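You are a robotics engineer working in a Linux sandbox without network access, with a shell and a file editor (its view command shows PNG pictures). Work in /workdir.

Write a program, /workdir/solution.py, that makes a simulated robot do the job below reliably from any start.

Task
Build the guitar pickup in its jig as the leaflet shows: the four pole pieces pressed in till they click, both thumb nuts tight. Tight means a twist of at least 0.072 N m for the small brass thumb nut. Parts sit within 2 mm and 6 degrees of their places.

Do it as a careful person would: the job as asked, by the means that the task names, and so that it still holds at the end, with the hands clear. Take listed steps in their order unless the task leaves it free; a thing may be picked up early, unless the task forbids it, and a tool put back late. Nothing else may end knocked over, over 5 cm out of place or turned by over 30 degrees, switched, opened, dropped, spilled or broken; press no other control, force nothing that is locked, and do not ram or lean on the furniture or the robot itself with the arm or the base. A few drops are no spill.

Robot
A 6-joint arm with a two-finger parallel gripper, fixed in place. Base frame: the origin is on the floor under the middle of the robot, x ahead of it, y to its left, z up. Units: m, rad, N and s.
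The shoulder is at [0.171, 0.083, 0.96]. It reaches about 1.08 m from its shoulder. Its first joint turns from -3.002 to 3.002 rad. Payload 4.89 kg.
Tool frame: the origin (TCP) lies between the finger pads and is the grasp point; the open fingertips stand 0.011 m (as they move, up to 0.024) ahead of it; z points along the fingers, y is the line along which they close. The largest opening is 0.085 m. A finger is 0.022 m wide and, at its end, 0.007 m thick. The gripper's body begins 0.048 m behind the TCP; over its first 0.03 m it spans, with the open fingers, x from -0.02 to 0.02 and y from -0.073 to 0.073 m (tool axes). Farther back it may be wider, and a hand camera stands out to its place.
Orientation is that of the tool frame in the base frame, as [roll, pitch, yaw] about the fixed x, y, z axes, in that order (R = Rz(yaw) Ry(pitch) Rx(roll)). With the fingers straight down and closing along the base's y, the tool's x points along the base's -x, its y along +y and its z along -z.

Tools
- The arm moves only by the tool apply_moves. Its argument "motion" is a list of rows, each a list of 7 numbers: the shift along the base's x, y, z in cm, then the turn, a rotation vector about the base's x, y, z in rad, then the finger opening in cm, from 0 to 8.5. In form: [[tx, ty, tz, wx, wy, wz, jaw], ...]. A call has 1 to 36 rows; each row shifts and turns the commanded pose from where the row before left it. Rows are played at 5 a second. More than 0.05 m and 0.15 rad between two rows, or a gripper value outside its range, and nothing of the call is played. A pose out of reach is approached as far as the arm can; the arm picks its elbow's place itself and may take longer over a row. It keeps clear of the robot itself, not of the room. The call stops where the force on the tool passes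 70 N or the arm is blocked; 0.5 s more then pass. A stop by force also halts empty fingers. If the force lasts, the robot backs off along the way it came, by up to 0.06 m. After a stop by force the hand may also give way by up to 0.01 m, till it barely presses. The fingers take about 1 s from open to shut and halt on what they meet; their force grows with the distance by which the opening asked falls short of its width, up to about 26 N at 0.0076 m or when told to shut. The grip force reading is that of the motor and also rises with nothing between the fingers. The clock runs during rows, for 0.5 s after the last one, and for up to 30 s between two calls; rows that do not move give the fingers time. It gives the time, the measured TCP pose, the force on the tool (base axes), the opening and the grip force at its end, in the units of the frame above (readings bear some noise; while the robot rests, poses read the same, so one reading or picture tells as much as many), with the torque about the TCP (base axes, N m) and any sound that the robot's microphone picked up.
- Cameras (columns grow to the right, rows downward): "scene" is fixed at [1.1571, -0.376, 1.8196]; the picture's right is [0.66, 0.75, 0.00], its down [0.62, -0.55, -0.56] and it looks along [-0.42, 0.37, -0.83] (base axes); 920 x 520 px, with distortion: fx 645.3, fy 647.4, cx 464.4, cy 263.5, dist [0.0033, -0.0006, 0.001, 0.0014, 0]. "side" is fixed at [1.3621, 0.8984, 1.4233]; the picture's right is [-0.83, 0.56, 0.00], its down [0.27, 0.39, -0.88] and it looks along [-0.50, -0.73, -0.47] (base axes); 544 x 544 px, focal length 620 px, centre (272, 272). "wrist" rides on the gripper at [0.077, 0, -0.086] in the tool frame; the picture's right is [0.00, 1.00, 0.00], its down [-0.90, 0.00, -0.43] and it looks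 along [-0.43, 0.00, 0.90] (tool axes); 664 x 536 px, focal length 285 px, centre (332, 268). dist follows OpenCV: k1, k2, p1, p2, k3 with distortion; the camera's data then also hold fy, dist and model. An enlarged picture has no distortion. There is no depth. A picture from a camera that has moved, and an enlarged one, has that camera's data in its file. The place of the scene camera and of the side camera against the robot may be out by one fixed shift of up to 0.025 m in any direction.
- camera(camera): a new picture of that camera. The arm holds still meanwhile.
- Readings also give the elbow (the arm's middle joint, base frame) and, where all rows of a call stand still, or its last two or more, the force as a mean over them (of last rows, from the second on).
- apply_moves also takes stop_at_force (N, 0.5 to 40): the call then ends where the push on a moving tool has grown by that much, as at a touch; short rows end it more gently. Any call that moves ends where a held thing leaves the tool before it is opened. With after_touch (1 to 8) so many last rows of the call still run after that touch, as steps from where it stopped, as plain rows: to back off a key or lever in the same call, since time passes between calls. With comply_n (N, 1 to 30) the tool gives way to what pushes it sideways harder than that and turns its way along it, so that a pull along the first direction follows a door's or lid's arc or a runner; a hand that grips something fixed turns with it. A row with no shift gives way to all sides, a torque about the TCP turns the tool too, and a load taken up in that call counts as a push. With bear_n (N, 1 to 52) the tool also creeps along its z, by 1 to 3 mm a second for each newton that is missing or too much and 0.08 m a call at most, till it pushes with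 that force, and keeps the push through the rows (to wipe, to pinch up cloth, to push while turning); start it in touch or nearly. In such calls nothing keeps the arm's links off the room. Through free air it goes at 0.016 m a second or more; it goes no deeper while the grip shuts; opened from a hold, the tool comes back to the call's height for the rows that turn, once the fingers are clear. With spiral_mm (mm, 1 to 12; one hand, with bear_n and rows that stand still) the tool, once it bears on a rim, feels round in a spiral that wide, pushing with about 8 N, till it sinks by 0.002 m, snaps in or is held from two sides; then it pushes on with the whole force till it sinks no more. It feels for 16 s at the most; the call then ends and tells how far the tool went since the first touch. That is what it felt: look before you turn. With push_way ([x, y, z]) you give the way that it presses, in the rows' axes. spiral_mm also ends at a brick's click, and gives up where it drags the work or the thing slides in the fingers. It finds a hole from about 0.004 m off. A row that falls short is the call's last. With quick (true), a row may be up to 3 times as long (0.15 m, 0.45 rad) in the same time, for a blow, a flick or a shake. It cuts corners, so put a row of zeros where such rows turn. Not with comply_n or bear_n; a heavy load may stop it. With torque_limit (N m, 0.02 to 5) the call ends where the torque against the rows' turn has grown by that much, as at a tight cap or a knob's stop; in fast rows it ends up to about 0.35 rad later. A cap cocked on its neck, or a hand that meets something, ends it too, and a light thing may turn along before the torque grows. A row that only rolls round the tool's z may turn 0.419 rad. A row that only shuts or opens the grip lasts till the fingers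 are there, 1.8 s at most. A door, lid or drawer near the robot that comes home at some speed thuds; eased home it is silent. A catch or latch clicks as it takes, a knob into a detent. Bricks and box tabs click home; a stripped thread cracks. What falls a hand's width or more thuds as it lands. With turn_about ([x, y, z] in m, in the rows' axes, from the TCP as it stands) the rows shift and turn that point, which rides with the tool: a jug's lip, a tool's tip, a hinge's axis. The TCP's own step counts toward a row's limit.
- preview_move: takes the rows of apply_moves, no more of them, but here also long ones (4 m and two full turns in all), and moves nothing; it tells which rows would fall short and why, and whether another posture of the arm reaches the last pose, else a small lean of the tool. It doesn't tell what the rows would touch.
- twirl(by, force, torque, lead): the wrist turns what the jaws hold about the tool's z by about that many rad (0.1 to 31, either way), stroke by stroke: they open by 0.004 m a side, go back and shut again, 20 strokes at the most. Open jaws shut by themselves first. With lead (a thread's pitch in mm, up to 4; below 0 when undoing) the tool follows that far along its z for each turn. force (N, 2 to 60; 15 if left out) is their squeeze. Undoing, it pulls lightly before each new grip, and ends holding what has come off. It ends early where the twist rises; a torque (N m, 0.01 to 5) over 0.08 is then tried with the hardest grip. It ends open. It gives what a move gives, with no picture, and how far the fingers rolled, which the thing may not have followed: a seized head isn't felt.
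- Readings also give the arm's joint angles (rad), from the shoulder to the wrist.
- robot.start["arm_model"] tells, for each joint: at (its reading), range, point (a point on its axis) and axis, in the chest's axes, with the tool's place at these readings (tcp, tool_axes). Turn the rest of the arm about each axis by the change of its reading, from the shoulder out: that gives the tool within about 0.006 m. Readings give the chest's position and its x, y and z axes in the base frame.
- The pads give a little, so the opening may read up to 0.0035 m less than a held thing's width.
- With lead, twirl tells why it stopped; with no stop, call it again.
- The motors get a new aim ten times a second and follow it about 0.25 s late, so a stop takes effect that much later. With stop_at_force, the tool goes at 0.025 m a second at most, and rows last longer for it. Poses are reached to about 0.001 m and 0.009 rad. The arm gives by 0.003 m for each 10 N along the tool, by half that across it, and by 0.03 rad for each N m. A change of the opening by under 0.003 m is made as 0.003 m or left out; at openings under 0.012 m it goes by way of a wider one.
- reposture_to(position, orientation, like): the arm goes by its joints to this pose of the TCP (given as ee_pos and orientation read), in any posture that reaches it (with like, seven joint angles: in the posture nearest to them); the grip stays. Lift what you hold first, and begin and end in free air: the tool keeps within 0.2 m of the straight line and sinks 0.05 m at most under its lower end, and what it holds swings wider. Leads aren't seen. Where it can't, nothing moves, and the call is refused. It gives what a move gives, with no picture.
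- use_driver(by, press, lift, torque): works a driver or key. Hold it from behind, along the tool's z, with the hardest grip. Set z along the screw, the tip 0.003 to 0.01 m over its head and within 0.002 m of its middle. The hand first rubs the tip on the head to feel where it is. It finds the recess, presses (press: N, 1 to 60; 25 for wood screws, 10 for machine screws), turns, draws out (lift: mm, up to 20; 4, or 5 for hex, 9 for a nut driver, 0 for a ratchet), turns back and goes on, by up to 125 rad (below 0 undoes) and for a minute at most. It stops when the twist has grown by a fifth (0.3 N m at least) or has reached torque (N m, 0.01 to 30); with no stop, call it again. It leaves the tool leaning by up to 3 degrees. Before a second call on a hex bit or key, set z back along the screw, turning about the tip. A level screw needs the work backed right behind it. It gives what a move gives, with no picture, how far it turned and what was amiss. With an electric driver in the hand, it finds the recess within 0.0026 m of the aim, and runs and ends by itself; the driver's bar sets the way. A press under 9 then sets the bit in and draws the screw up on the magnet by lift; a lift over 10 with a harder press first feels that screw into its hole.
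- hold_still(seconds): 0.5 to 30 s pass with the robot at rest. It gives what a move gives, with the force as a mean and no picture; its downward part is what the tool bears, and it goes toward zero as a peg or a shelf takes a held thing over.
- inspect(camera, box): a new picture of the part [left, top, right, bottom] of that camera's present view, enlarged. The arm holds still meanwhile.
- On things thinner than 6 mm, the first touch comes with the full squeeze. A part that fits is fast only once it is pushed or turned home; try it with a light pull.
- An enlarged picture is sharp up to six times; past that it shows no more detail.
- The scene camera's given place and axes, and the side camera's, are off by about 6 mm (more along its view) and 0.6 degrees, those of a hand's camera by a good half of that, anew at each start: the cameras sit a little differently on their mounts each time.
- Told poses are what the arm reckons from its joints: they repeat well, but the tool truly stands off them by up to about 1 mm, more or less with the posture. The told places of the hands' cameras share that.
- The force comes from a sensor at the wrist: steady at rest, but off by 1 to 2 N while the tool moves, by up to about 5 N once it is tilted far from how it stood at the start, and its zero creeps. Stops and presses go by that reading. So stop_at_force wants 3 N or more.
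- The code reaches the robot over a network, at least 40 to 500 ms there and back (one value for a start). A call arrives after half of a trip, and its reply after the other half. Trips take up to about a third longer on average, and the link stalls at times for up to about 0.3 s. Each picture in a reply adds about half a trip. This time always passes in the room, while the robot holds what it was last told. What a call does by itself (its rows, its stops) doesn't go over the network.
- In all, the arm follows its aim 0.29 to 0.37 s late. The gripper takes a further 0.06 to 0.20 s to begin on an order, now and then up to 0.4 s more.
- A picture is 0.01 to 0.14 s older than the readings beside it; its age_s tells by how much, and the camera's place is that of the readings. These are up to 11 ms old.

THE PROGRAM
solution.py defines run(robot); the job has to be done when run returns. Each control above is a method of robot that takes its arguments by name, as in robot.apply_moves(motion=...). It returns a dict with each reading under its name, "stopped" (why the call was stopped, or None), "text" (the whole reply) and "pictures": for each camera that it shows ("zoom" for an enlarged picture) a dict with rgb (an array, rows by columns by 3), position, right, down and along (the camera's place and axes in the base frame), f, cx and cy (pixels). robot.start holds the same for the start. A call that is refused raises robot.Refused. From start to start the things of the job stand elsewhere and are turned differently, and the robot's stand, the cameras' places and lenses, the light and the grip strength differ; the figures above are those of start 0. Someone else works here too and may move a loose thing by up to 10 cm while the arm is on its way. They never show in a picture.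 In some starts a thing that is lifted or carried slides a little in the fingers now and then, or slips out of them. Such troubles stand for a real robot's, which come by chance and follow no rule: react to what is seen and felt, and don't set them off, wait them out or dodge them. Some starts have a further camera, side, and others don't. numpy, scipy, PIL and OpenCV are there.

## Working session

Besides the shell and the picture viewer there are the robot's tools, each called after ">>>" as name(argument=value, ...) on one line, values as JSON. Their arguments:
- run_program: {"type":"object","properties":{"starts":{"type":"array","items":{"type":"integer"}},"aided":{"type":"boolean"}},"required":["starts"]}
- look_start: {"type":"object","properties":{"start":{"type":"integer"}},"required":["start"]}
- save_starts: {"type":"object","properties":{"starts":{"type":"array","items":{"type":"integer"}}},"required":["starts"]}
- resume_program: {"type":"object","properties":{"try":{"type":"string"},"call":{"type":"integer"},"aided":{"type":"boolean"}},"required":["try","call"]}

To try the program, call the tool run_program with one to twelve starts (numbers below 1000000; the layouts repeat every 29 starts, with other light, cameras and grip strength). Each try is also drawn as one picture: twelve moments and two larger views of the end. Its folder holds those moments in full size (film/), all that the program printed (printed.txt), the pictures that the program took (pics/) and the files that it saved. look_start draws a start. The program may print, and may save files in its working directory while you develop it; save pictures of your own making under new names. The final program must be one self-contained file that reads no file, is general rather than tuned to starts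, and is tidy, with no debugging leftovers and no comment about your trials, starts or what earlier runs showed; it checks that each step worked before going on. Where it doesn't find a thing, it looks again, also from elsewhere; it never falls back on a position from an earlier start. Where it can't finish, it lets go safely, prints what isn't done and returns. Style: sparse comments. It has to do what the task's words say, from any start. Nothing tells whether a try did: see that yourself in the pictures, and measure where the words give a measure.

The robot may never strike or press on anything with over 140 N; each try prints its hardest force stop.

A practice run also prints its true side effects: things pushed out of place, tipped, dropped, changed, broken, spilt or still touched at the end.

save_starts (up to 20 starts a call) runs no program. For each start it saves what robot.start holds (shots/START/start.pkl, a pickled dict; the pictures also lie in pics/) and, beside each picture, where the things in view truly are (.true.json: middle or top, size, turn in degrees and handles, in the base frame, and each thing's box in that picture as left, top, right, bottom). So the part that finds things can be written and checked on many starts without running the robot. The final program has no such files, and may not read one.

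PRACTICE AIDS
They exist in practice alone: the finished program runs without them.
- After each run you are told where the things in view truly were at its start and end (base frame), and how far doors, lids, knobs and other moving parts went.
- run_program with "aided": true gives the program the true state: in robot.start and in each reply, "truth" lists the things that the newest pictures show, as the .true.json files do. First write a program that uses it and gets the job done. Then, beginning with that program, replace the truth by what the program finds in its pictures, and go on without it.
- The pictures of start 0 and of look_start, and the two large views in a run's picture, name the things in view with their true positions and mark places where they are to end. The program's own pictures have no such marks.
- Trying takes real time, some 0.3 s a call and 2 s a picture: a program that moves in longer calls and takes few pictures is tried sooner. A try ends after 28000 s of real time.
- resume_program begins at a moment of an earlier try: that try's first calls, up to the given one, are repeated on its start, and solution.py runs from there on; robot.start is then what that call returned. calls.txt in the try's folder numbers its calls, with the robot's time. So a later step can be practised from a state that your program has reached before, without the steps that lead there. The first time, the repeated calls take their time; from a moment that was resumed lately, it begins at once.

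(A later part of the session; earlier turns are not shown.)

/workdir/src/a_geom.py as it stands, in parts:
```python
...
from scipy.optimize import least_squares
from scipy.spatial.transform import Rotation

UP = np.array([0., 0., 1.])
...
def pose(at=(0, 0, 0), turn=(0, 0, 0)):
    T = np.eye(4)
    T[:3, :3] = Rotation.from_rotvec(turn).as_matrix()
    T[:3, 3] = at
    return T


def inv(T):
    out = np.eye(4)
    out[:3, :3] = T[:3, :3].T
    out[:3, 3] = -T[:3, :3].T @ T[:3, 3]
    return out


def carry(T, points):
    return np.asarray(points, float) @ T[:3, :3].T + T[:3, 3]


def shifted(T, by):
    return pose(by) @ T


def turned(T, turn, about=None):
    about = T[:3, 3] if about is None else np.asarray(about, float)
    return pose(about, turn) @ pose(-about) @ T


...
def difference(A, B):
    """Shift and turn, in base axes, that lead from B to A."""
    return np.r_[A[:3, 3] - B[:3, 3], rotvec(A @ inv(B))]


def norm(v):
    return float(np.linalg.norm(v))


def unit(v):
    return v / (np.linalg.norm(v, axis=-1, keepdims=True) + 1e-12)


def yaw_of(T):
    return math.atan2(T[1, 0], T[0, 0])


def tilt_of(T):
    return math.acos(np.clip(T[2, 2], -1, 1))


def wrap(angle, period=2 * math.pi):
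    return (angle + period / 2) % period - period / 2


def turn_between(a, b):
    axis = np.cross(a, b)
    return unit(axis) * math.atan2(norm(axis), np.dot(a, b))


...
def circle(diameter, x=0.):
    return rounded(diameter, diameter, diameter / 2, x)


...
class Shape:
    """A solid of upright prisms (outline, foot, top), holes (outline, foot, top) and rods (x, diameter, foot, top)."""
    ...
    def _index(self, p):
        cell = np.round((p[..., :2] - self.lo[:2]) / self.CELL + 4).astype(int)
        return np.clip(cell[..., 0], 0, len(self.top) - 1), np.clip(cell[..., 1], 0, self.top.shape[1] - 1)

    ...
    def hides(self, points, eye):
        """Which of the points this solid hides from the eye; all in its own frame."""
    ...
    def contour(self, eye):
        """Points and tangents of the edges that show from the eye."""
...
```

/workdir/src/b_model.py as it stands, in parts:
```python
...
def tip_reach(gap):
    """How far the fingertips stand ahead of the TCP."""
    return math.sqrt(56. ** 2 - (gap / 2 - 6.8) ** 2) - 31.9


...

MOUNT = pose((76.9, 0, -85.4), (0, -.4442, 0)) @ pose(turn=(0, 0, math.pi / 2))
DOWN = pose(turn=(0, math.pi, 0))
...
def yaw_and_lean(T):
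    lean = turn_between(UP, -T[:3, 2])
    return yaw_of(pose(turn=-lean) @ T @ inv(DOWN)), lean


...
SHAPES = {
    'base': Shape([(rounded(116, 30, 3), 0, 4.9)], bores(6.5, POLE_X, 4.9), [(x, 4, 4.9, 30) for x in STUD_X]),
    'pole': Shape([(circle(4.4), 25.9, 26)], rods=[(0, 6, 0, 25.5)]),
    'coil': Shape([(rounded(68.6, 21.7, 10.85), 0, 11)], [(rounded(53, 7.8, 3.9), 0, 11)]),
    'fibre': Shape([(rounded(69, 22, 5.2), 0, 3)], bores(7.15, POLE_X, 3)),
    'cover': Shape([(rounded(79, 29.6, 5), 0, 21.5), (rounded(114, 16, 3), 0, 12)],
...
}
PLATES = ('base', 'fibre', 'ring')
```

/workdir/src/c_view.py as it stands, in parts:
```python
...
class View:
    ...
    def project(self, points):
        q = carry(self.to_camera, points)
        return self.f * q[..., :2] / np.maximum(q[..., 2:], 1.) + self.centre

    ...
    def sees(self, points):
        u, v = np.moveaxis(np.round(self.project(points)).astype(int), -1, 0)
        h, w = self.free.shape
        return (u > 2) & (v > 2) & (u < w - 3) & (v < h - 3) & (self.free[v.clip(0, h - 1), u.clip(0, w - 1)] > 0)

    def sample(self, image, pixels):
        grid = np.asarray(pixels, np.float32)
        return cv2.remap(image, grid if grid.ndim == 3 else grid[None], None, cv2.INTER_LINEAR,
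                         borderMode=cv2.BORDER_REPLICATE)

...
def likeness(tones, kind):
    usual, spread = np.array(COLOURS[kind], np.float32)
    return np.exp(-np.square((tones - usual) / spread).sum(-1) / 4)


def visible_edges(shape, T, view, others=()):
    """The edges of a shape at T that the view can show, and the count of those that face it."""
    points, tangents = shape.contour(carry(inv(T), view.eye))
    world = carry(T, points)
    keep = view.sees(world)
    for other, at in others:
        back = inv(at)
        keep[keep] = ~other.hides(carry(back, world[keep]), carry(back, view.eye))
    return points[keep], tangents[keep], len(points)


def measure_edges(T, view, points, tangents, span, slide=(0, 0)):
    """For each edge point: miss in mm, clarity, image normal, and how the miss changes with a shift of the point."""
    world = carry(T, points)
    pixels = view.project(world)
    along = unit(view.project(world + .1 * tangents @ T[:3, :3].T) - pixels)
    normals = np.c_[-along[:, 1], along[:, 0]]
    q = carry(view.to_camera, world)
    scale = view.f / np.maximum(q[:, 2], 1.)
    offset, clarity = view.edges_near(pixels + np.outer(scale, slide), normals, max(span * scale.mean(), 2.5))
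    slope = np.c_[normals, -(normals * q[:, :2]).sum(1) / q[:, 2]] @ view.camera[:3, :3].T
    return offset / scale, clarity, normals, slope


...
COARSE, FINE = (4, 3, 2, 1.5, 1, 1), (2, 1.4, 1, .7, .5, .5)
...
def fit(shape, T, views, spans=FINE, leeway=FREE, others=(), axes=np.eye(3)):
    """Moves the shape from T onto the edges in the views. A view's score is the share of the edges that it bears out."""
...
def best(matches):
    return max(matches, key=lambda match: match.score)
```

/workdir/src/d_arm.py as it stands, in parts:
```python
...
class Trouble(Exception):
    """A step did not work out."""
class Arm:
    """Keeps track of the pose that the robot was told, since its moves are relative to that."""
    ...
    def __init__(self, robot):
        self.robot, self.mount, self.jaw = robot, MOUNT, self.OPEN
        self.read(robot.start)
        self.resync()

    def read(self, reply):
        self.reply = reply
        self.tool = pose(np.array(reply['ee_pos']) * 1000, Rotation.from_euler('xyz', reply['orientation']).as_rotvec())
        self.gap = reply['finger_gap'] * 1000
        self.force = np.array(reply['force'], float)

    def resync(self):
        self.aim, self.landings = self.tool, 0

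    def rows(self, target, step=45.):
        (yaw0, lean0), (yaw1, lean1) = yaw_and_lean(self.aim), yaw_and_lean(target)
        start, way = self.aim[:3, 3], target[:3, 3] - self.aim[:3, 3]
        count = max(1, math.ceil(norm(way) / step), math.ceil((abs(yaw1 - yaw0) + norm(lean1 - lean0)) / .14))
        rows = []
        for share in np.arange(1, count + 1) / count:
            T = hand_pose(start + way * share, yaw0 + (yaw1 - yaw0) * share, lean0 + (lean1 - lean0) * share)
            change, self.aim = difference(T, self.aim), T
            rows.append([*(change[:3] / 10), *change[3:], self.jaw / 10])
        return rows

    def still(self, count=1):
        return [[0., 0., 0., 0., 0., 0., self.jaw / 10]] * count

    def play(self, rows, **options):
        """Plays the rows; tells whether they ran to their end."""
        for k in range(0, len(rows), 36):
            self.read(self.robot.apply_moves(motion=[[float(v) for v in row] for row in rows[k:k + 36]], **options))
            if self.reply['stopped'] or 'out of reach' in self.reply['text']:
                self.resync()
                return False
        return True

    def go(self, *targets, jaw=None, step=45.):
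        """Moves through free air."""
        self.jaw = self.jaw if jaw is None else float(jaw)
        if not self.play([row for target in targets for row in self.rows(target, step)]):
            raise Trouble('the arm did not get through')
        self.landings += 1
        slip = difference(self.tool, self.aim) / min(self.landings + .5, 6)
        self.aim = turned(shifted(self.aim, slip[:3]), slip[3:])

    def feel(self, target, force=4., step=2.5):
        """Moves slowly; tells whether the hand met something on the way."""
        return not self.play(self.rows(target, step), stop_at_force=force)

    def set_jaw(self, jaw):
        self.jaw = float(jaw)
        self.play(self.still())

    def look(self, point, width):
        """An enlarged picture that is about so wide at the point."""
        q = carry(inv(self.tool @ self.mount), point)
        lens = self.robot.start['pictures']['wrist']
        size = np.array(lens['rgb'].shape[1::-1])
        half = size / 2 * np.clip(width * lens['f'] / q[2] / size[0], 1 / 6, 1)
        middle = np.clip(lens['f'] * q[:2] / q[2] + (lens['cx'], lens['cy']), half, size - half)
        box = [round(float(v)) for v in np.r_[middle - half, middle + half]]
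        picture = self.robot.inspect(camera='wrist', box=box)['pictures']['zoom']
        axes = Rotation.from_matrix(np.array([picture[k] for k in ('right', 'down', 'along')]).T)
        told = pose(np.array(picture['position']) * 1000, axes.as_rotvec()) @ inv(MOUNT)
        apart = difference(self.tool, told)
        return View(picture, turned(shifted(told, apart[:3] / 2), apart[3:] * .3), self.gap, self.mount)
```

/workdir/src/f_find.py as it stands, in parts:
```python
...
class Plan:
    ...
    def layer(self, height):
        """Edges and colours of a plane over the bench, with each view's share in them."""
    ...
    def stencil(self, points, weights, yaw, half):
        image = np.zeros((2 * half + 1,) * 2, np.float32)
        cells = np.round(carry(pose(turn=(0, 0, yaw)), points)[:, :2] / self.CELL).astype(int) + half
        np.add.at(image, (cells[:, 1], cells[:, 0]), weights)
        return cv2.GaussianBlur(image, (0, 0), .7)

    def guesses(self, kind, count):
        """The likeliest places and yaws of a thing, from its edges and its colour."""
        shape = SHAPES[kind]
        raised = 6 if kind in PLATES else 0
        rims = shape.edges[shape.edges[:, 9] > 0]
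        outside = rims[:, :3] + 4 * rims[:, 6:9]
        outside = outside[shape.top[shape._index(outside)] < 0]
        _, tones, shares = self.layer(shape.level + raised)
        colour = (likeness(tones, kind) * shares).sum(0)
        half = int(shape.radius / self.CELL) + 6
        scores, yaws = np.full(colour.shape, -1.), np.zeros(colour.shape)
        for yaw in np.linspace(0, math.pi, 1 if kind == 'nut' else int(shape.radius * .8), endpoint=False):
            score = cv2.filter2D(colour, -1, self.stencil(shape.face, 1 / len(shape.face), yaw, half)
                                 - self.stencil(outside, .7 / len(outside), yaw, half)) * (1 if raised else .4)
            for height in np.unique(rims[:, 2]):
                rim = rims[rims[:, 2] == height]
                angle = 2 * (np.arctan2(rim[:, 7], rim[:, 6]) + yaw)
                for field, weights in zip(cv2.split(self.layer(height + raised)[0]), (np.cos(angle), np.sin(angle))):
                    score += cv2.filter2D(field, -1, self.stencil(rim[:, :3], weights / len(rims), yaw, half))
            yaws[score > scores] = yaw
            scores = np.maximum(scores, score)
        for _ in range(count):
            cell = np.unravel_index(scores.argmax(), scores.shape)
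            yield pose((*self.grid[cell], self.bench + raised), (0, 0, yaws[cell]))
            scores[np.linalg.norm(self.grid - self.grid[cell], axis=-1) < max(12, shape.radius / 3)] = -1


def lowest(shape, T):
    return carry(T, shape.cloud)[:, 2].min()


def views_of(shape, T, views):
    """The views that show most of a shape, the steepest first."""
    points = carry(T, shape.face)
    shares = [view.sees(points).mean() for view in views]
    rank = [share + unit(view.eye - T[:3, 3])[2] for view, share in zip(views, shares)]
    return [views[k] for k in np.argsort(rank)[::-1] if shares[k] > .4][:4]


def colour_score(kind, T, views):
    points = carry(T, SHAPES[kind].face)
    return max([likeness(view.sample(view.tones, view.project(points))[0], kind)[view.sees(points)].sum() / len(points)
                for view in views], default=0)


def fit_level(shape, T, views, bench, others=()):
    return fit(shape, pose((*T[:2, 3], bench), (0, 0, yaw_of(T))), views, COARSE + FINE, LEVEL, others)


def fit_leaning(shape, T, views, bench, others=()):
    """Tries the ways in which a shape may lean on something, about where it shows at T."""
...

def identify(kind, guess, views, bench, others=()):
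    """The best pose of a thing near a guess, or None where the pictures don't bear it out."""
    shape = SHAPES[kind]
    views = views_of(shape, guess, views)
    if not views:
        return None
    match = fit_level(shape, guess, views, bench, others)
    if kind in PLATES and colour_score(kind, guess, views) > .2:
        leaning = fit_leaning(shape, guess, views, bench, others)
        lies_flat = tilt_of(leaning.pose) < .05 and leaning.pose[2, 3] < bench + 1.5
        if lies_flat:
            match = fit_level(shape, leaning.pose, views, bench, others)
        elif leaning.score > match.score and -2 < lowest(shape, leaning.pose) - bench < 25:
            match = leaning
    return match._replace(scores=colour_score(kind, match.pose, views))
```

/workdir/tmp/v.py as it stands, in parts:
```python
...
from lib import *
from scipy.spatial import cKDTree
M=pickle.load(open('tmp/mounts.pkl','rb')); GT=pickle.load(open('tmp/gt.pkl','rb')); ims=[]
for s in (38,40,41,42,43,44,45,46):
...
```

View /workdir/tmp/a.png

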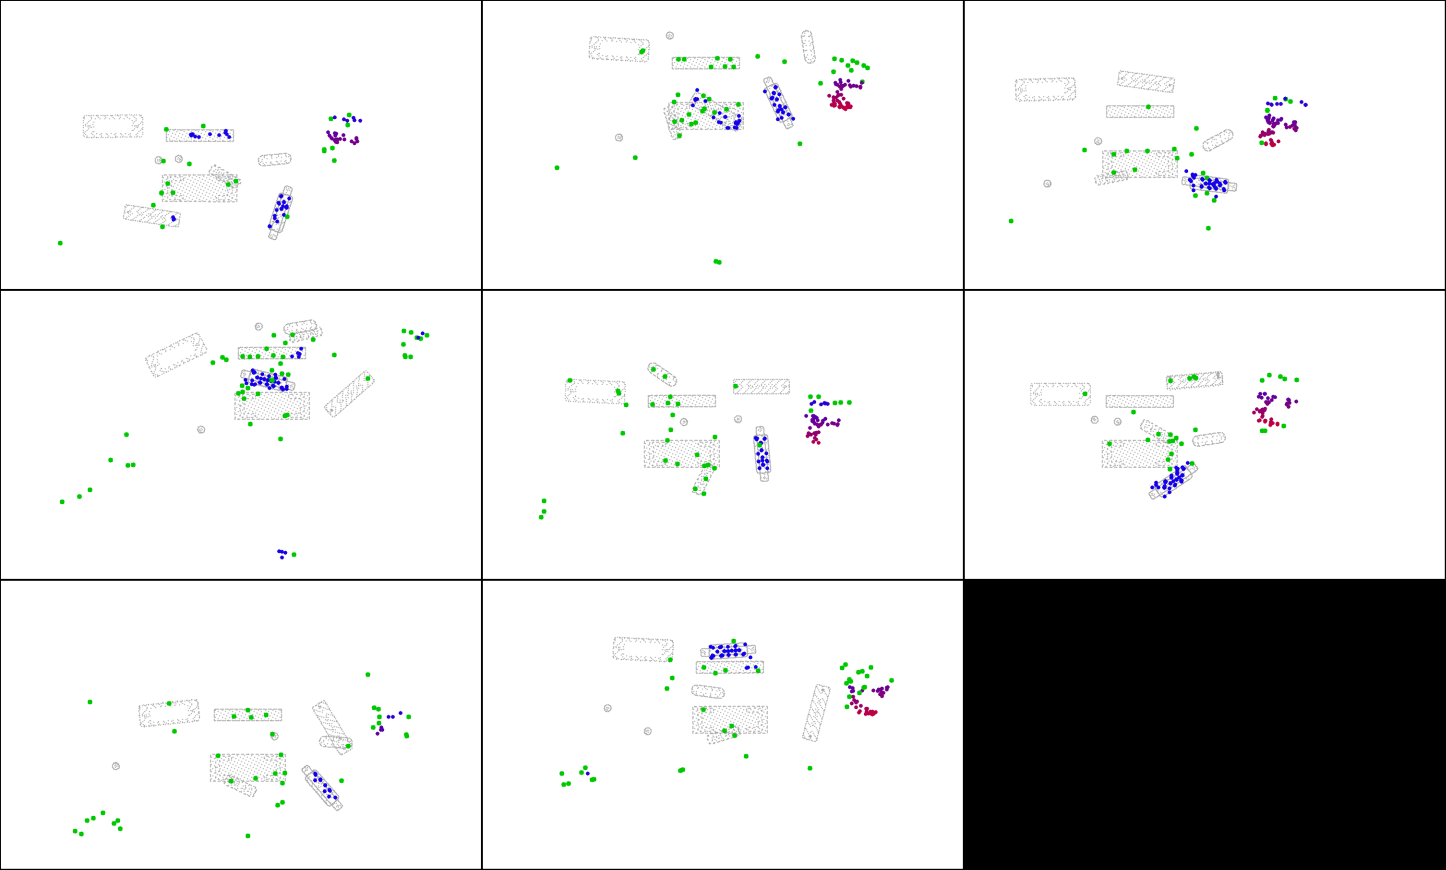

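```bash
cd /workdir && python - <<'EOF'
s=open('src/b_model.py').read()
s=s.replace('''MOUNT = pose(''','''def hand_steps(shut, wide):
    """The hand's underside while the fingers go from one opening to the other: x from and to, |y| from and to, z."""
    tip, inner, outer = tip_reach(shut), shut / 2, wide / 2
    return np.array([(-11, 11, inner, outer + 6.8, tip), (-11, 11, inner, outer + 12.3, tip - 5.3),
                     (-11, 11, inner, outer + 17, tip - 15), (-20, 20, -9, outer + 33, tip - 35),
                     (-38, 38, -9, max(outer + 33, 60), -46), (0, 105, -9, 45, -60)])


def hand_corners(tool, shut, wide):
    return carry(tool, [(x, side * y, z) for x0, x1, _, y, z in hand_steps(shut, wide) for x in (x0, x1) for side in (1, -1)])


def headroom(tool, points, shut, wide, margin):
    """How far the hand can advance along its fingers before it comes to one of the points."""
    x, y, z = carry(inv(tool), points).T
    y, room = abs(y), 999.
    for x0, x1, y0, y1, bottom in hand_steps(shut, wide):
        under = (x > x0 - margin) & (x < x1 + margin) & (y > y0 - margin) & (y < y1 + margin)
        room = min(room, z[under].min(initial=999.) - bottom)
    return room


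MOUNT = pose(''')
s=s.replace('''    'pole': Shape([(circle(4.4), 25.9, 26)], rods=[(0, 6, 0, 25.5)]),''','''    'pole': Shape([(circle(4.4), 25.9, 26)], rods=[(0, 6, 0, 25.5)]),''')
s=s.replace("PLATES = ('base', 'fibre', 'ring')\n",'''PLATES, ROUND, FIXTURES = ('base', 'fibre', 'ring'), ('pole', 'nut'), ('jig', 'rack', 'rest')

# Pairs of faces to grip: their turn in the part, distance apart, half length, foot and top.
Hold = collections.namedtuple('Hold', 'turn width half foot top')
HOLDS = {
    'base': [Hold(0, 30, 55, -.5, 4.9)],
    'pole': [Hold(turn, 6, 2, 17, 26) for turn in np.arange(6) * math.pi / 6],
    'coil': [Hold(0, 21.7, 23, 3, 11), Hold(math.pi / 2, 68.6, 2, 3, 11)],
    'fibre': [Hold(0, 22, 29, -.7, 3), Hold(math.pi / 2, 69, 6, -.7, 3)],
    'cover': [Hold(0, 29.6, 34, 9, 21.5)],
    'ring': [Hold(0, 46, 56, -.7, 5)],
    'nut': [Hold(turn, 14.7, 2, 7, 13.8) for turn in np.arange(12) * math.pi / 12],
}

# Height of a part's place over the base plate's underside; how far above that it first meets what guides it;
# and how far above that it may be let go.
Seat = collections.namedtuple('Seat', 'height rim slack')
SEATS = {'base': Seat(0, 4.5, 1.8), 'pole': Seat(1, 4, 2.6), 'coil': Seat(5, 22, 4), 'fibre': Seat(16, 11, 3),
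         'cover': Seat(5, 25, 1.8), 'ring': Seat(17, 13, 3), 'nut': Seat(22, 8, 6.2)}
JIG_FLOOR, POLE_IN_RACK = 8.1, 4.5
''')
open('src/b_model.py','w').write(s)

s=open('src/d_arm.py').read()
s=s.replace('''        self.read(robot.start)
        self.resync()
''','''        self.shoulder = 1000 * np.add(robot.start['chest position'], robot.start['arm_model']['point'][0])
        self.read(robot.start)
        self.resync()

    def spare_reach(self, T):
        wrist = T[:3, 3] - 242 * T[:3, 2] - self.shoulder
        azimuth = math.atan2(wrist[1], wrist[0]) - math.asin(min(127 / norm(wrist[:2]), 1))
        across = np.array([-math.sin(azimuth), math.cos(azimuth), 0])
        return 817 - norm(wrist - 127 * across - 100 * unit(np.cross(T[:3, 2], across)))

    def within_reach(self, T, spare=5., about=None):
        """The pose, leant outward as far as it takes to reach it."""
        axis = unit(np.cross(T[:3, 3] - self.shoulder, UP))
        for lean in np.arange(0, .7, .01):
            leant = turned(T, lean * axis, about)
            if self.spare_reach(leant) > spare:
                return leant
        raise Trouble('out of reach')
''')
s=s.replace('''        self.aim, self.landings = self.tool, 0
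''','''        joints = self.reply['joint angles']
        self.aim, self.yaw, self.landings = self.tool, joints[0] - joints[-1], 0
''')
s=s.replace('''        start, way = self.aim''','''        yaw0, self.yaw = self.yaw + wrap(yaw0 - self.yaw), yaw1
        start, way = self.aim''')
a=s.index('    def play('); b=s.index('    def look(')
s=s[:a]+'''    def play(self, rows, **options):
        """Plays the rows; tells whether they ran to their end."""
        for k in range(0, len(rows), 36):
            self.read(self.robot.apply_moves(motion=[[float(v) for v in row] for row in rows[k:k + 36]], **options))
            if self.reply['stopped'] or 'out of reach' in self.reply['text']:
                self.resync()
                return False
        return True

    def go(self, *targets, jaw=None, step=45.):
        """Moves through free air."""
        self.jaw = self.jaw if jaw is None else float(jaw)
        if not self.play([row for target in targets for row in self.rows(target, step)]):
            raise Trouble('the arm did not get through')
        self.landings += 1
        slip = difference(self.tool, self.aim) / min(self.landings + .5, 6)
        self.aim = turned(shifted(self.aim, slip[:3]), slip[3:])

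    def settle(self, target, points, within):
        """Corrects the pose until the points, given in the tool frame, stand right sideways. Returns the correction."""
        trim = np.zeros(6)
        for _ in range(7):
            miss = carry(target, points) - carry(self.tool, points)
            if np.linalg.norm(np.cross(miss, target[:3, 2]), axis=1).max() < within:
                break
            trim = difference(self.aim, target) + np.r_[miss.mean(0), 0, 0, difference(target, self.tool)[5] * .7]
            self.play(self.rows(turned(shifted(target, trim[:3]), trim[3:])))
        return self.aim @ inv(target)

    def feel(self, target, force=4., step=2.):
        """Moves slowly; tells whether the hand met something on the way."""
        way, before = unit(target[:3, 3] - self.aim[:3, 3]), self.force
        if not self.play(self.rows(target, step), stop_at_force=force):
            return True
        pressing = (before - self.force) @ way > 1.8
        if pressing and force < 6:
            self.play(self.rows(shifted(self.aim, way * (difference(self.tool, self.aim)[:3] @ way))))
        return pressing

    def set_jaw(self, jaw):
        self.jaw = float(min(jaw, self.OPEN))
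        self.play(self.still())

    def heard(self, sound):
        return any(line.startswith('heard') and sound in line for line in self.reply['text'].splitlines())

'''+s[b:]
open('src/d_arm.py','w').write(s)

s=open('src/f_find.py').read()
s=s.replace('''    def guesses(self, kind, count):
        """The likeliest places and yaws of a thing, from its edges and its colour."""''','''    def cells(self, points):
        cells = np.round((np.asarray(points)[..., :2] - self.grid[0, 0]) / self.CELL).astype(int)
        return cells[..., 1].clip(0, len(self.grid) - 1), cells[..., 0].clip(0, self.grid.shape[1] - 1)

    def distance_from(self, points):
        empty = np.ones(self.grid.shape[:2], bool)
        empty[self.cells(points)] = False
        return ndimage.distance_transform_edt(empty) * self.CELL

    @functools.cached_property
    def bare(self):
        """Where nothing but the bench's wood shows."""
        edges, tones, shares = self.layer(0)
        wood = ((abs(tones - (0, 0, -.1)) < (.13, .22, .5)).all(-1) * shares).sum(0)
        busy = cv2.GaussianBlur(np.linalg.norm(edges, axis=-1), (0, 0), 6)
        return (cv2.GaussianBlur(wood, (0, 0), 5) > .55) & (busy < .22)

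    def guesses(self, kind, count, taken):
        """The likeliest places and yaws of a thing, from its edges and its colour, beside the points that are taken."""''')
s=s.replace('''        colour = (likeness(tones, kind) * shares).sum(0)
''','''        clear = (self.distance_from(taken) > 3).astype(np.float32)
        colour = (likeness(tones, kind) * shares).sum(0) * (1 if raised else clear)
''')
s=s.replace('''cv2.filter2D(field, -1, self.stencil(rim[:, :3], weights / len(rims), yaw, half))
''','''cv2.filter2D(field * clear, -1, self.stencil(rim[:, :3], weights / len(rims), yaw, half))
            if not raised:
                score /= np.maximum(cv2.filter2D(clear, -1, self.stencil(rims[:, :3], 1 / len(rims), yaw, half)), .5) ** .7
''')
a=s.index('def colour_score'); b=s.index('def fit_level')
s=s[:a]+'''def colour_score(kind, T, views, others):
    points, scores = carry(T, SHAPES[kind].face), [0]
    for view in views:
        shows = in_sight(points, view, others)
        alike = likeness(view.sample(view.tones, view.project(points))[0], kind)
        scores.append(alike[shows].sum() / max(shows.sum(), len(points) / 2))
    return max(scores)


'''+s[b:]
a=s.index('def identify')
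s=s[:a]+'''def identify(kind, guess, views, bench, others=()):
    """The best pose of a thing near a guess, or None where the pictures don't bear it out."""
    shape = SHAPES[kind]
    views = views_of(shape, guess, views)
    others = [(s, T) for s, T in others if norm(T[:3, 3] - guess[:3, 3]) < s.radius + shape.radius + 25]
    if not views:
        return None
    match = fit_level(shape, guess, views, bench, others)
    may_lean = kind in PLATES or kind in ('coil', 'cover') and match.score < .6
    if may_lean and colour_score(kind, guess, views, ()) > .2:
        leaning = best([fit_leaning(shape, guess, views, bench), fit(shape, guess, views, COARSE + FINE)])
        if tilt_of(leaning.pose) < .05 and leaning.pose[2, 3] < bench + 1.5:
            match = fit_level(shape, leaning.pose, views, bench, others)
        elif leaning.score > match.score and -2 < lowest(shape, leaning.pose) - bench < 42:
            match = leaning
    colour = colour_score(kind, match.pose, views, others)
    convincing = match.score > (.4 if kind in FIXTURES else .45) and match.score + colour > (1.1 if kind != 'jig' else .85)
    return match if convincing or match.score > .66 and colour > .05 else None
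'''
open('src/f_find.py','w').write(s)

s=open('src/c_view.py').read()
a=s.index('def visible_edges'); b=s.index('def measure_edges')
s=s[:a]+'''def in_sight(points, view, others):
    shows = view.sees(points)
    for other, at in others:
        back = inv(at)
        shows[shows] = ~other.hides(carry(back, points[shows]), carry(back, view.eye))
    return shows


def visible_edges(shape, T, view, others=()):
    """The edges of a shape at T that the view can show, and the count of those that face it."""
    points, tangents = shape.contour(carry(inv(T), view.eye))
    shows = in_sight(carry(T, points), view, others)
    return points[shows], tangents[shows], len(points)


'''+s[b:]
open('src/c_view.py','w').write(s)
s=open('src/a_geom.py').read()
s=s.replace("from scipy.spatial.transform","from scipy.spatial import cKDTree\nfrom scipy.spatial.transform")
open('src/a_geom.py','w').write(s)
EOF
cat > src/g_scene.py <<'EOF'


# ---------------------------------------------------------------- what is on the bench

class Thing:
    def __init__(self, kind, at):
        self.kind, self.shape, self.pose = kind, SHAPES[kind], at
        self.loose = kind not in FIXTURES

    @property
    def cloud(self):
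        return carry(self.pose, self.shape.cloud)

    @property
    def middle(self):
        return carry(self.pose, self.shape.middle)

    def lies_under(self, other):
        """Whether the other thing reaches over this one."""
        points = carry(inv(self.pose), other.cloud)
        top = self.shape.core[self.shape._index(points)]
        over = np.isfinite(top)
        return over.sum() > 2 and np.median(points[over, 2] - top[over]) > -1


class Scene:
    COUNTS = {'jig': 1, 'rack': 1, 'base': 1, 'fibre': 1, 'ring': 1, 'cover': 1, 'coil': 1, 'nut': 2, 'rest': 3}

    def __init__(self):
        self.things, self.bench, self.plan = [], None, None
        self.clutter = self.bumps = np.empty((0, 3))

    def all(self, kind):
        return [thing for thing in self.things if thing.kind == kind]

    def solids(self, *without):
        return [(thing.shape, thing.pose) for thing in self.things if thing not in without]

    def points(self, *without):
        return np.vstack([thing.cloud for thing in self.things if thing not in without] + [np.empty((0, 3))])

    def obstacles(self, near, *without):
        points = np.vstack([self.points(*without), self.bumps, self.clutter])
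        distance = np.linalg.norm(points[:, :2] - near[:2], axis=1)
        return points[distance < np.where(points[:, 2] > self.bench + 45, 220, 110)]

    def search(self, plan, kinds):
        """Adds the things of these kinds that are still missing."""
        for kind in kinds:
            missing = self.COUNTS[kind] - len(self.all(kind))
            if missing <= 0:
                continue
            guesses = plan.guesses(kind, missing + (1 if kind in PLATES else 3), self.points())
            matches = [identify(kind, guess, plan.views, self.bench, self.solids()) for guess in guesses]
            for match in sorted(filter(None, matches), key=lambda match: -match.score):
                twin = any(norm(thing.pose[:3, 3] - match.pose[:3, 3]) < thing.shape.radius for thing in self.all(kind))
                if not twin and len(self.all(kind)) < self.COUNTS[kind]:
                    self.things.append(Thing(kind, match.pose))

    def note_clutter(self, marks):
        """Walls in whatever else stands up from the bench. Tall things may reach on behind what shows of them."""
        height = marks[:, 2] - self.bench
        marks = marks[(height > 35) & (height < 300)]
        marks = marks[cKDTree(self.points()[:, :2]).query(marks[:, :2])[0] > 20]
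        marks = np.unique(np.round(marks / 4) * 4, axis=0)
        blocks = [np.empty((0, 3))]
        for mark, company in zip(marks, cKDTree(marks).query_ball_point(marks, 30, return_length=True)):
            tall = mark[2] > self.bench + 85
            if company >= 4:
                xs, ys = (np.arange(-24, 125, 12), (-22, 0, 22)) if tall else ((-12, 0, 12), (-12, 0, 12))
                zs = self.bench + np.arange(20, 290, 44) if tall else [mark[2] + 10]
                blocks.append(list(itertools.product(mark[0] + np.array(xs), mark[1] + np.array(ys), zs)))
        self.clutter = np.unique(np.round(np.vstack(blocks) / (12, 4, 4)) * (12, 4, 4), axis=0)

    def raise_by(self, rise):
        self.bench += rise
        self.clutter = self.clutter + rise * UP
        for thing in self.things:
            thing.pose = shifted(thing.pose, rise * UP)

    def free_spots(self, half_length, room, near, *without):
        """Places and yaws where a thing can lie on the bare bench with room around it, the best first."""
        plan = self.plan
        space = np.minimum(plan.distance_from(np.vstack([self.points(*without), self.bumps])),
                           ndimage.distance_transform_edt(np.pad(plan.bare, 1))[1:-1, 1:-1] * plan.CELL + 10)
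        places = plan.grid[::5, ::5].reshape(-1, 2)
        aloof = cKDTree(np.vstack([self.clutter, np.zeros(3)])[:, :2]).query(places)[0]
        spots = []
        for yaw in np.arange(4) * math.pi / 4:
            along = np.outer(np.linspace(-half_length, half_length, 7), (math.cos(yaw), math.sin(yaw)))
            least = space[plan.cells(places[:, None] + along)].min(1)
            cost = (np.linalg.norm(places - near[:2], axis=1) + 8 * np.maximum(room + 10 - least, 0)
                    + 3 * np.maximum(140 - aloof, 0))
            spots += [(c, *place, yaw) for c, place in zip(cost[least > room], places[least > room])]
        return [pose((x, y, self.bench), (0, 0, yaw)) for _, x, y, yaw in sorted(spots)[:400]]
EOF
cat > src/h_grasp.py <<'EOF'


# ---------------------------------------------------------------- choosing a grip

Grip = collections.namedtuple('Grip', 'cost tool shut wide bite on_bench direct')


def in_fingers(part, tool):
    """The part's pose in the tool frame once the pads have centred it and, if it stands nearly so, squared it."""
    held = inv(tool) @ part.pose
    if part.kind in ROUND:
        held = held @ pose(turn=(0, 0, -yaw_of(inv(DOWN) @ held)))
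    axis = held[:3, np.abs(held[1, :2]).argmax()]
    hold = HOLDS[part.kind][0]
    centre = carry(held, (0, 0, (hold.foot + hold.top) / 2))
    square = turn_between(axis, np.array([0, np.sign(axis[1]), 0]))
    if norm(square) < .13:
        centre = centre - held[:3, 0] * centre[0] * held[0, 0]
        held = turned(held, square, centre)
    return shifted(held, (0, -centre[1], 0))


def placings(held, seat):
    """The two hand poses that put a held part in its place, the handier first."""
    return sorted((seat @ pose(turn=(0, 0, turn)) @ inv(held) for turn in (0, math.pi)),
                  key=lambda T: abs(yaw_and_lean(T)[0] - .3))


def can_place(arm, kind, held, seat, points):
    """The hand pose that puts a held part in its place, if there is room for the hand."""
    width = HOLDS[kind][0].width
    if abs(held[1, 1]) < .995:
        return None
    for tool in placings(held, seat):
        reached = arm.spare_reach(shifted(tool, UP * (SEATS[kind].rim + 5))) > 3
        slack = 0 if kind in ROUND else SEATS[kind].slack - 1
        if reached and tool[2, 2] < -.93 and headroom(tool, points, width, width + 6, .2) > -slack - .2:
            return tool
    return None


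def hand_attitudes(part):
    """Ways to hold the hand over a part, from square to it to upright: hold, its frame, the hand's turn and a cost."""
    for hold, flip in itertools.product(HOLDS[part.kind], (0, math.pi)):
        frame = part.pose @ pose(turn=(0, 0, hold.turn + flip))
        roll, pitch = math.atan2(frame[2, 1], frame[2, 2]), math.asin(frame[2, 0])
        rolls = {round(roll * share / .02) * .02 for share in (0, .25, .5, .75, 1)}
        pitches = {round(pitch * share / .04) * .04 for share in (0, .5, 1)}
        for r, p in itertools.product(rolls, pitches):
            lengthwise = hold.turn and part.kind not in ROUND
            yield hold, frame, frame @ pose(turn=(-r, 0, 0)) @ pose(turn=(0, p, 0)) @ DOWN, .7 * bool(lengthwise)


def grips(arm, scene, part, seat, without=()):
    """All ways to take a part from where it lies. A direct grip also serves to put it in its place."""
    points = scene.obstacles(part.middle, part, *without)
    at_seat = scene.obstacles(seat[:3, 3], part, *without) if seat is not None else None
    for hold, frame, attitude, extra in hand_attitudes(part):
        thickness = hold.top - max(hold.foot, 0)
        for offset in [0] if hold.half < 10 else np.arange(-(hold.half // 5), hold.half // 5 + 1) * 5:
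            centre = carry(frame, (offset, 0, hold.top - thickness / 2))
            tool = shifted(attitude, centre - attitude[:3, 3]) @ pose((0, 0, -tip_reach(hold.width)))
            tool = arm.within_reach(tool, about=centre)
            yaw, lean = yaw_and_lean(tool)
            if abs(yaw) > 2.3 or norm(lean) > .6:
                continue
            local = inv(tool) @ frame
            along = np.arange(max(-hold.half, offset - 10), min(hold.half, offset + 10) + .1)
            brims = [carry(local, np.c_[along, 0 * along + y, 0 * along + hold.top]) for y in (-hold.width / 2, hold.width / 2)]
            askew = math.acos(min(abs(local[1, 1]), 1))
            shut = hold.width * math.cos(askew) + thickness * math.sin(askew)
            wanted = np.vstack(brims)[:, 2].max() + hold.top - hold.foot - tip_reach(shut)
            for play, margin, risk in ((3.5, 2.5, 0), (2.8, 1.2, .5), (1.7, .6, 1.2)):
                wide = min(shut + 2 * play, Arm.OPEN)
                to_bench = (hand_corners(tool, shut, wide)[:, 2].min() - scene.bench) / -tool[2, 2]
                depth = min(wanted, to_bench - .2, headroom(tool, points, shut, wide, margin) - .5)
                bite = min(np.clip(tip_reach(shut) + depth - brim[:, 2], 0, thickness).sum() for brim in brims)
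                bite /= min(21, 2 * hold.half + 1)
                if bite < 1.1:
                    continue
                final = tool @ pose((0, 0, depth))
                direct = seat is not None and can_place(arm, part.kind, in_fingers(part, final), seat, at_seat) is not None
                near_clutter = headroom(final, scene.clutter, shut, wide, 30) < 0
                cost = (extra + risk + 3 * (1 - bite / thickness) + 2 * max(2.2 - bite, 0) + .035 * abs(offset) + 5 * askew
                        + 2 * abs(local[2, 0]) + .25 * abs(yaw) + 1.5 * near_clutter + 2.5 * (not direct))
                yield Grip(cost, final, shut, wide, bite, depth > to_bench - .9, direct)
                if depth > wanted - .3:
                    break


def best_grip(*arguments):
    return min(grips(*arguments), key=lambda grip: grip.cost, default=None)
EOF
```

```text
(no output)
```

```bash
cd /workdir && ls -la . src tmp | head -120 && wc -l src/*.py
```

```text
.:
total 96
drwxr-xr-x  9 agent agent 4096 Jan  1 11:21 .
drwxr-xr-x 22 root  root  4096 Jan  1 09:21 ..
drwxr-xr-x  2 agent agent 4096 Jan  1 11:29 __pycache__
-rw-r--r--  1 agent agent 2692 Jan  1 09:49 cal0.py
-rw-r--r--  1 agent agent  730 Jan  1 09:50 cal1.py
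-rw-r--r--  1 agent agent 1779 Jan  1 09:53 cal2.py
-rw-r--r--  1 agent agent 2391 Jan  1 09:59 cal3.py
-rw-r--r--  1 agent agent 2072 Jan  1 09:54 dev.py
-rw-r--r--  1 agent agent 5658 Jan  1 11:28 exp.py
-rw-r--r--  1 agent agent 2322 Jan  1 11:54 lib.py
-rw-r--r--  1 agent agent 4597 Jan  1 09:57 meas.py
-rw-r--r--  1 agent agent  951 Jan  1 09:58 meas2.py
-rw-r--r--  1 agent agent 1879 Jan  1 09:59 meas3.py
drwxr-xr-x  2 agent agent 4096 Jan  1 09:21 pics
drwxr-xr-x 30 agent agent 4096 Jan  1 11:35 runs
drwxr-xr-x 31 agent agent 4096 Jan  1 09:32 shots
-rw-r--r--  1 agent agent 3136 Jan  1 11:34 solution.py
drwxr-xr-x  2 agent agent 4096 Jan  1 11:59 src
drwxr-xr-x  3 agent agent 4096 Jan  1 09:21 start0
-rw-r--r--  1 agent agent  656 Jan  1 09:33 tab.py
drwxr-xr-x  2 agent agent 4096 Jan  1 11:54 tmp

src:
total 68
drwxr-xr-x 2 agent agent 4096 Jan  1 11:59 .
drwxr-xr-x 9 agent agent 4096 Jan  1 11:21 ..
-rw-r--r-- 1 agent agent 7082 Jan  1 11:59 a_geom.py
-rw-r--r-- 1 agent agent 5433 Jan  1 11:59 b_model.py
-rw-r--r-- 1 agent agent 7572 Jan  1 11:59 c_view.py
-rw-r--r-- 1 agent agent 5671 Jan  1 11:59 d_arm.py
-rw-r--r-- 1 agent agent 2319 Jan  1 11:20 e_calib.py
-rw-r--r-- 1 agent agent 7484 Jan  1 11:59 f_find.py
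-rw-r--r-- 1 agent agent 4757 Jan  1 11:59 g_scene.py
-rw-r--r-- 1 agent agent 5061 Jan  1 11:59 h_grasp.py

tmp:
total 13284
drwxr-xr-x 2 agent agent    4096 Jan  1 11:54 .
drwxr-xr-x 9 agent agent    4096 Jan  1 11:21 ..
-rw-r--r-- 1 agent agent  195186 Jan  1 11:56 a.png
-rw-r--r-- 1 agent agent   29565 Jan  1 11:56 all.py
-rw-r--r-- 1 agent agent 1866019 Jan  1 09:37 b.png
-rw-r--r-- 1 agent agent 1837378 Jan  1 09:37 c.png
-rw-r--r-- 1 agent agent    1424 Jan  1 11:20 c.py
-rw-r--r-- 1 agent agent    2072 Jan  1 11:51 col.py
-rw-r--r-- 1 agent agent    1005 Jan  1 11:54 det.py
-rw-r--r-- 1 agent agent   16703 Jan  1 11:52 gt.pkl
-rw-r--r-- 1 agent agent 4755527 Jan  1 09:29 m0.png
-rw-r--r-- 1 agent agent 4848502 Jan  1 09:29 m1.png
-rw-r--r-- 1 agent agent    1742 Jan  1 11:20 mounts.pkl
-rw-r--r-- 1 agent agent    1030 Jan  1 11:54 o1
-rw-r--r-- 1 agent agent    1028 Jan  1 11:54 o2
-rw-r--r-- 1 agent agent    1243 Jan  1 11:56 v.py
  184 src/a_geom.py
  116 src/b_model.py
  155 src/c_view.py
  117 src/d_arm.py
   48 src/e_calib.py
  138 src/f_find.py
   95 src/g_scene.py
   92 src/h_grasp.py
  945 total
```

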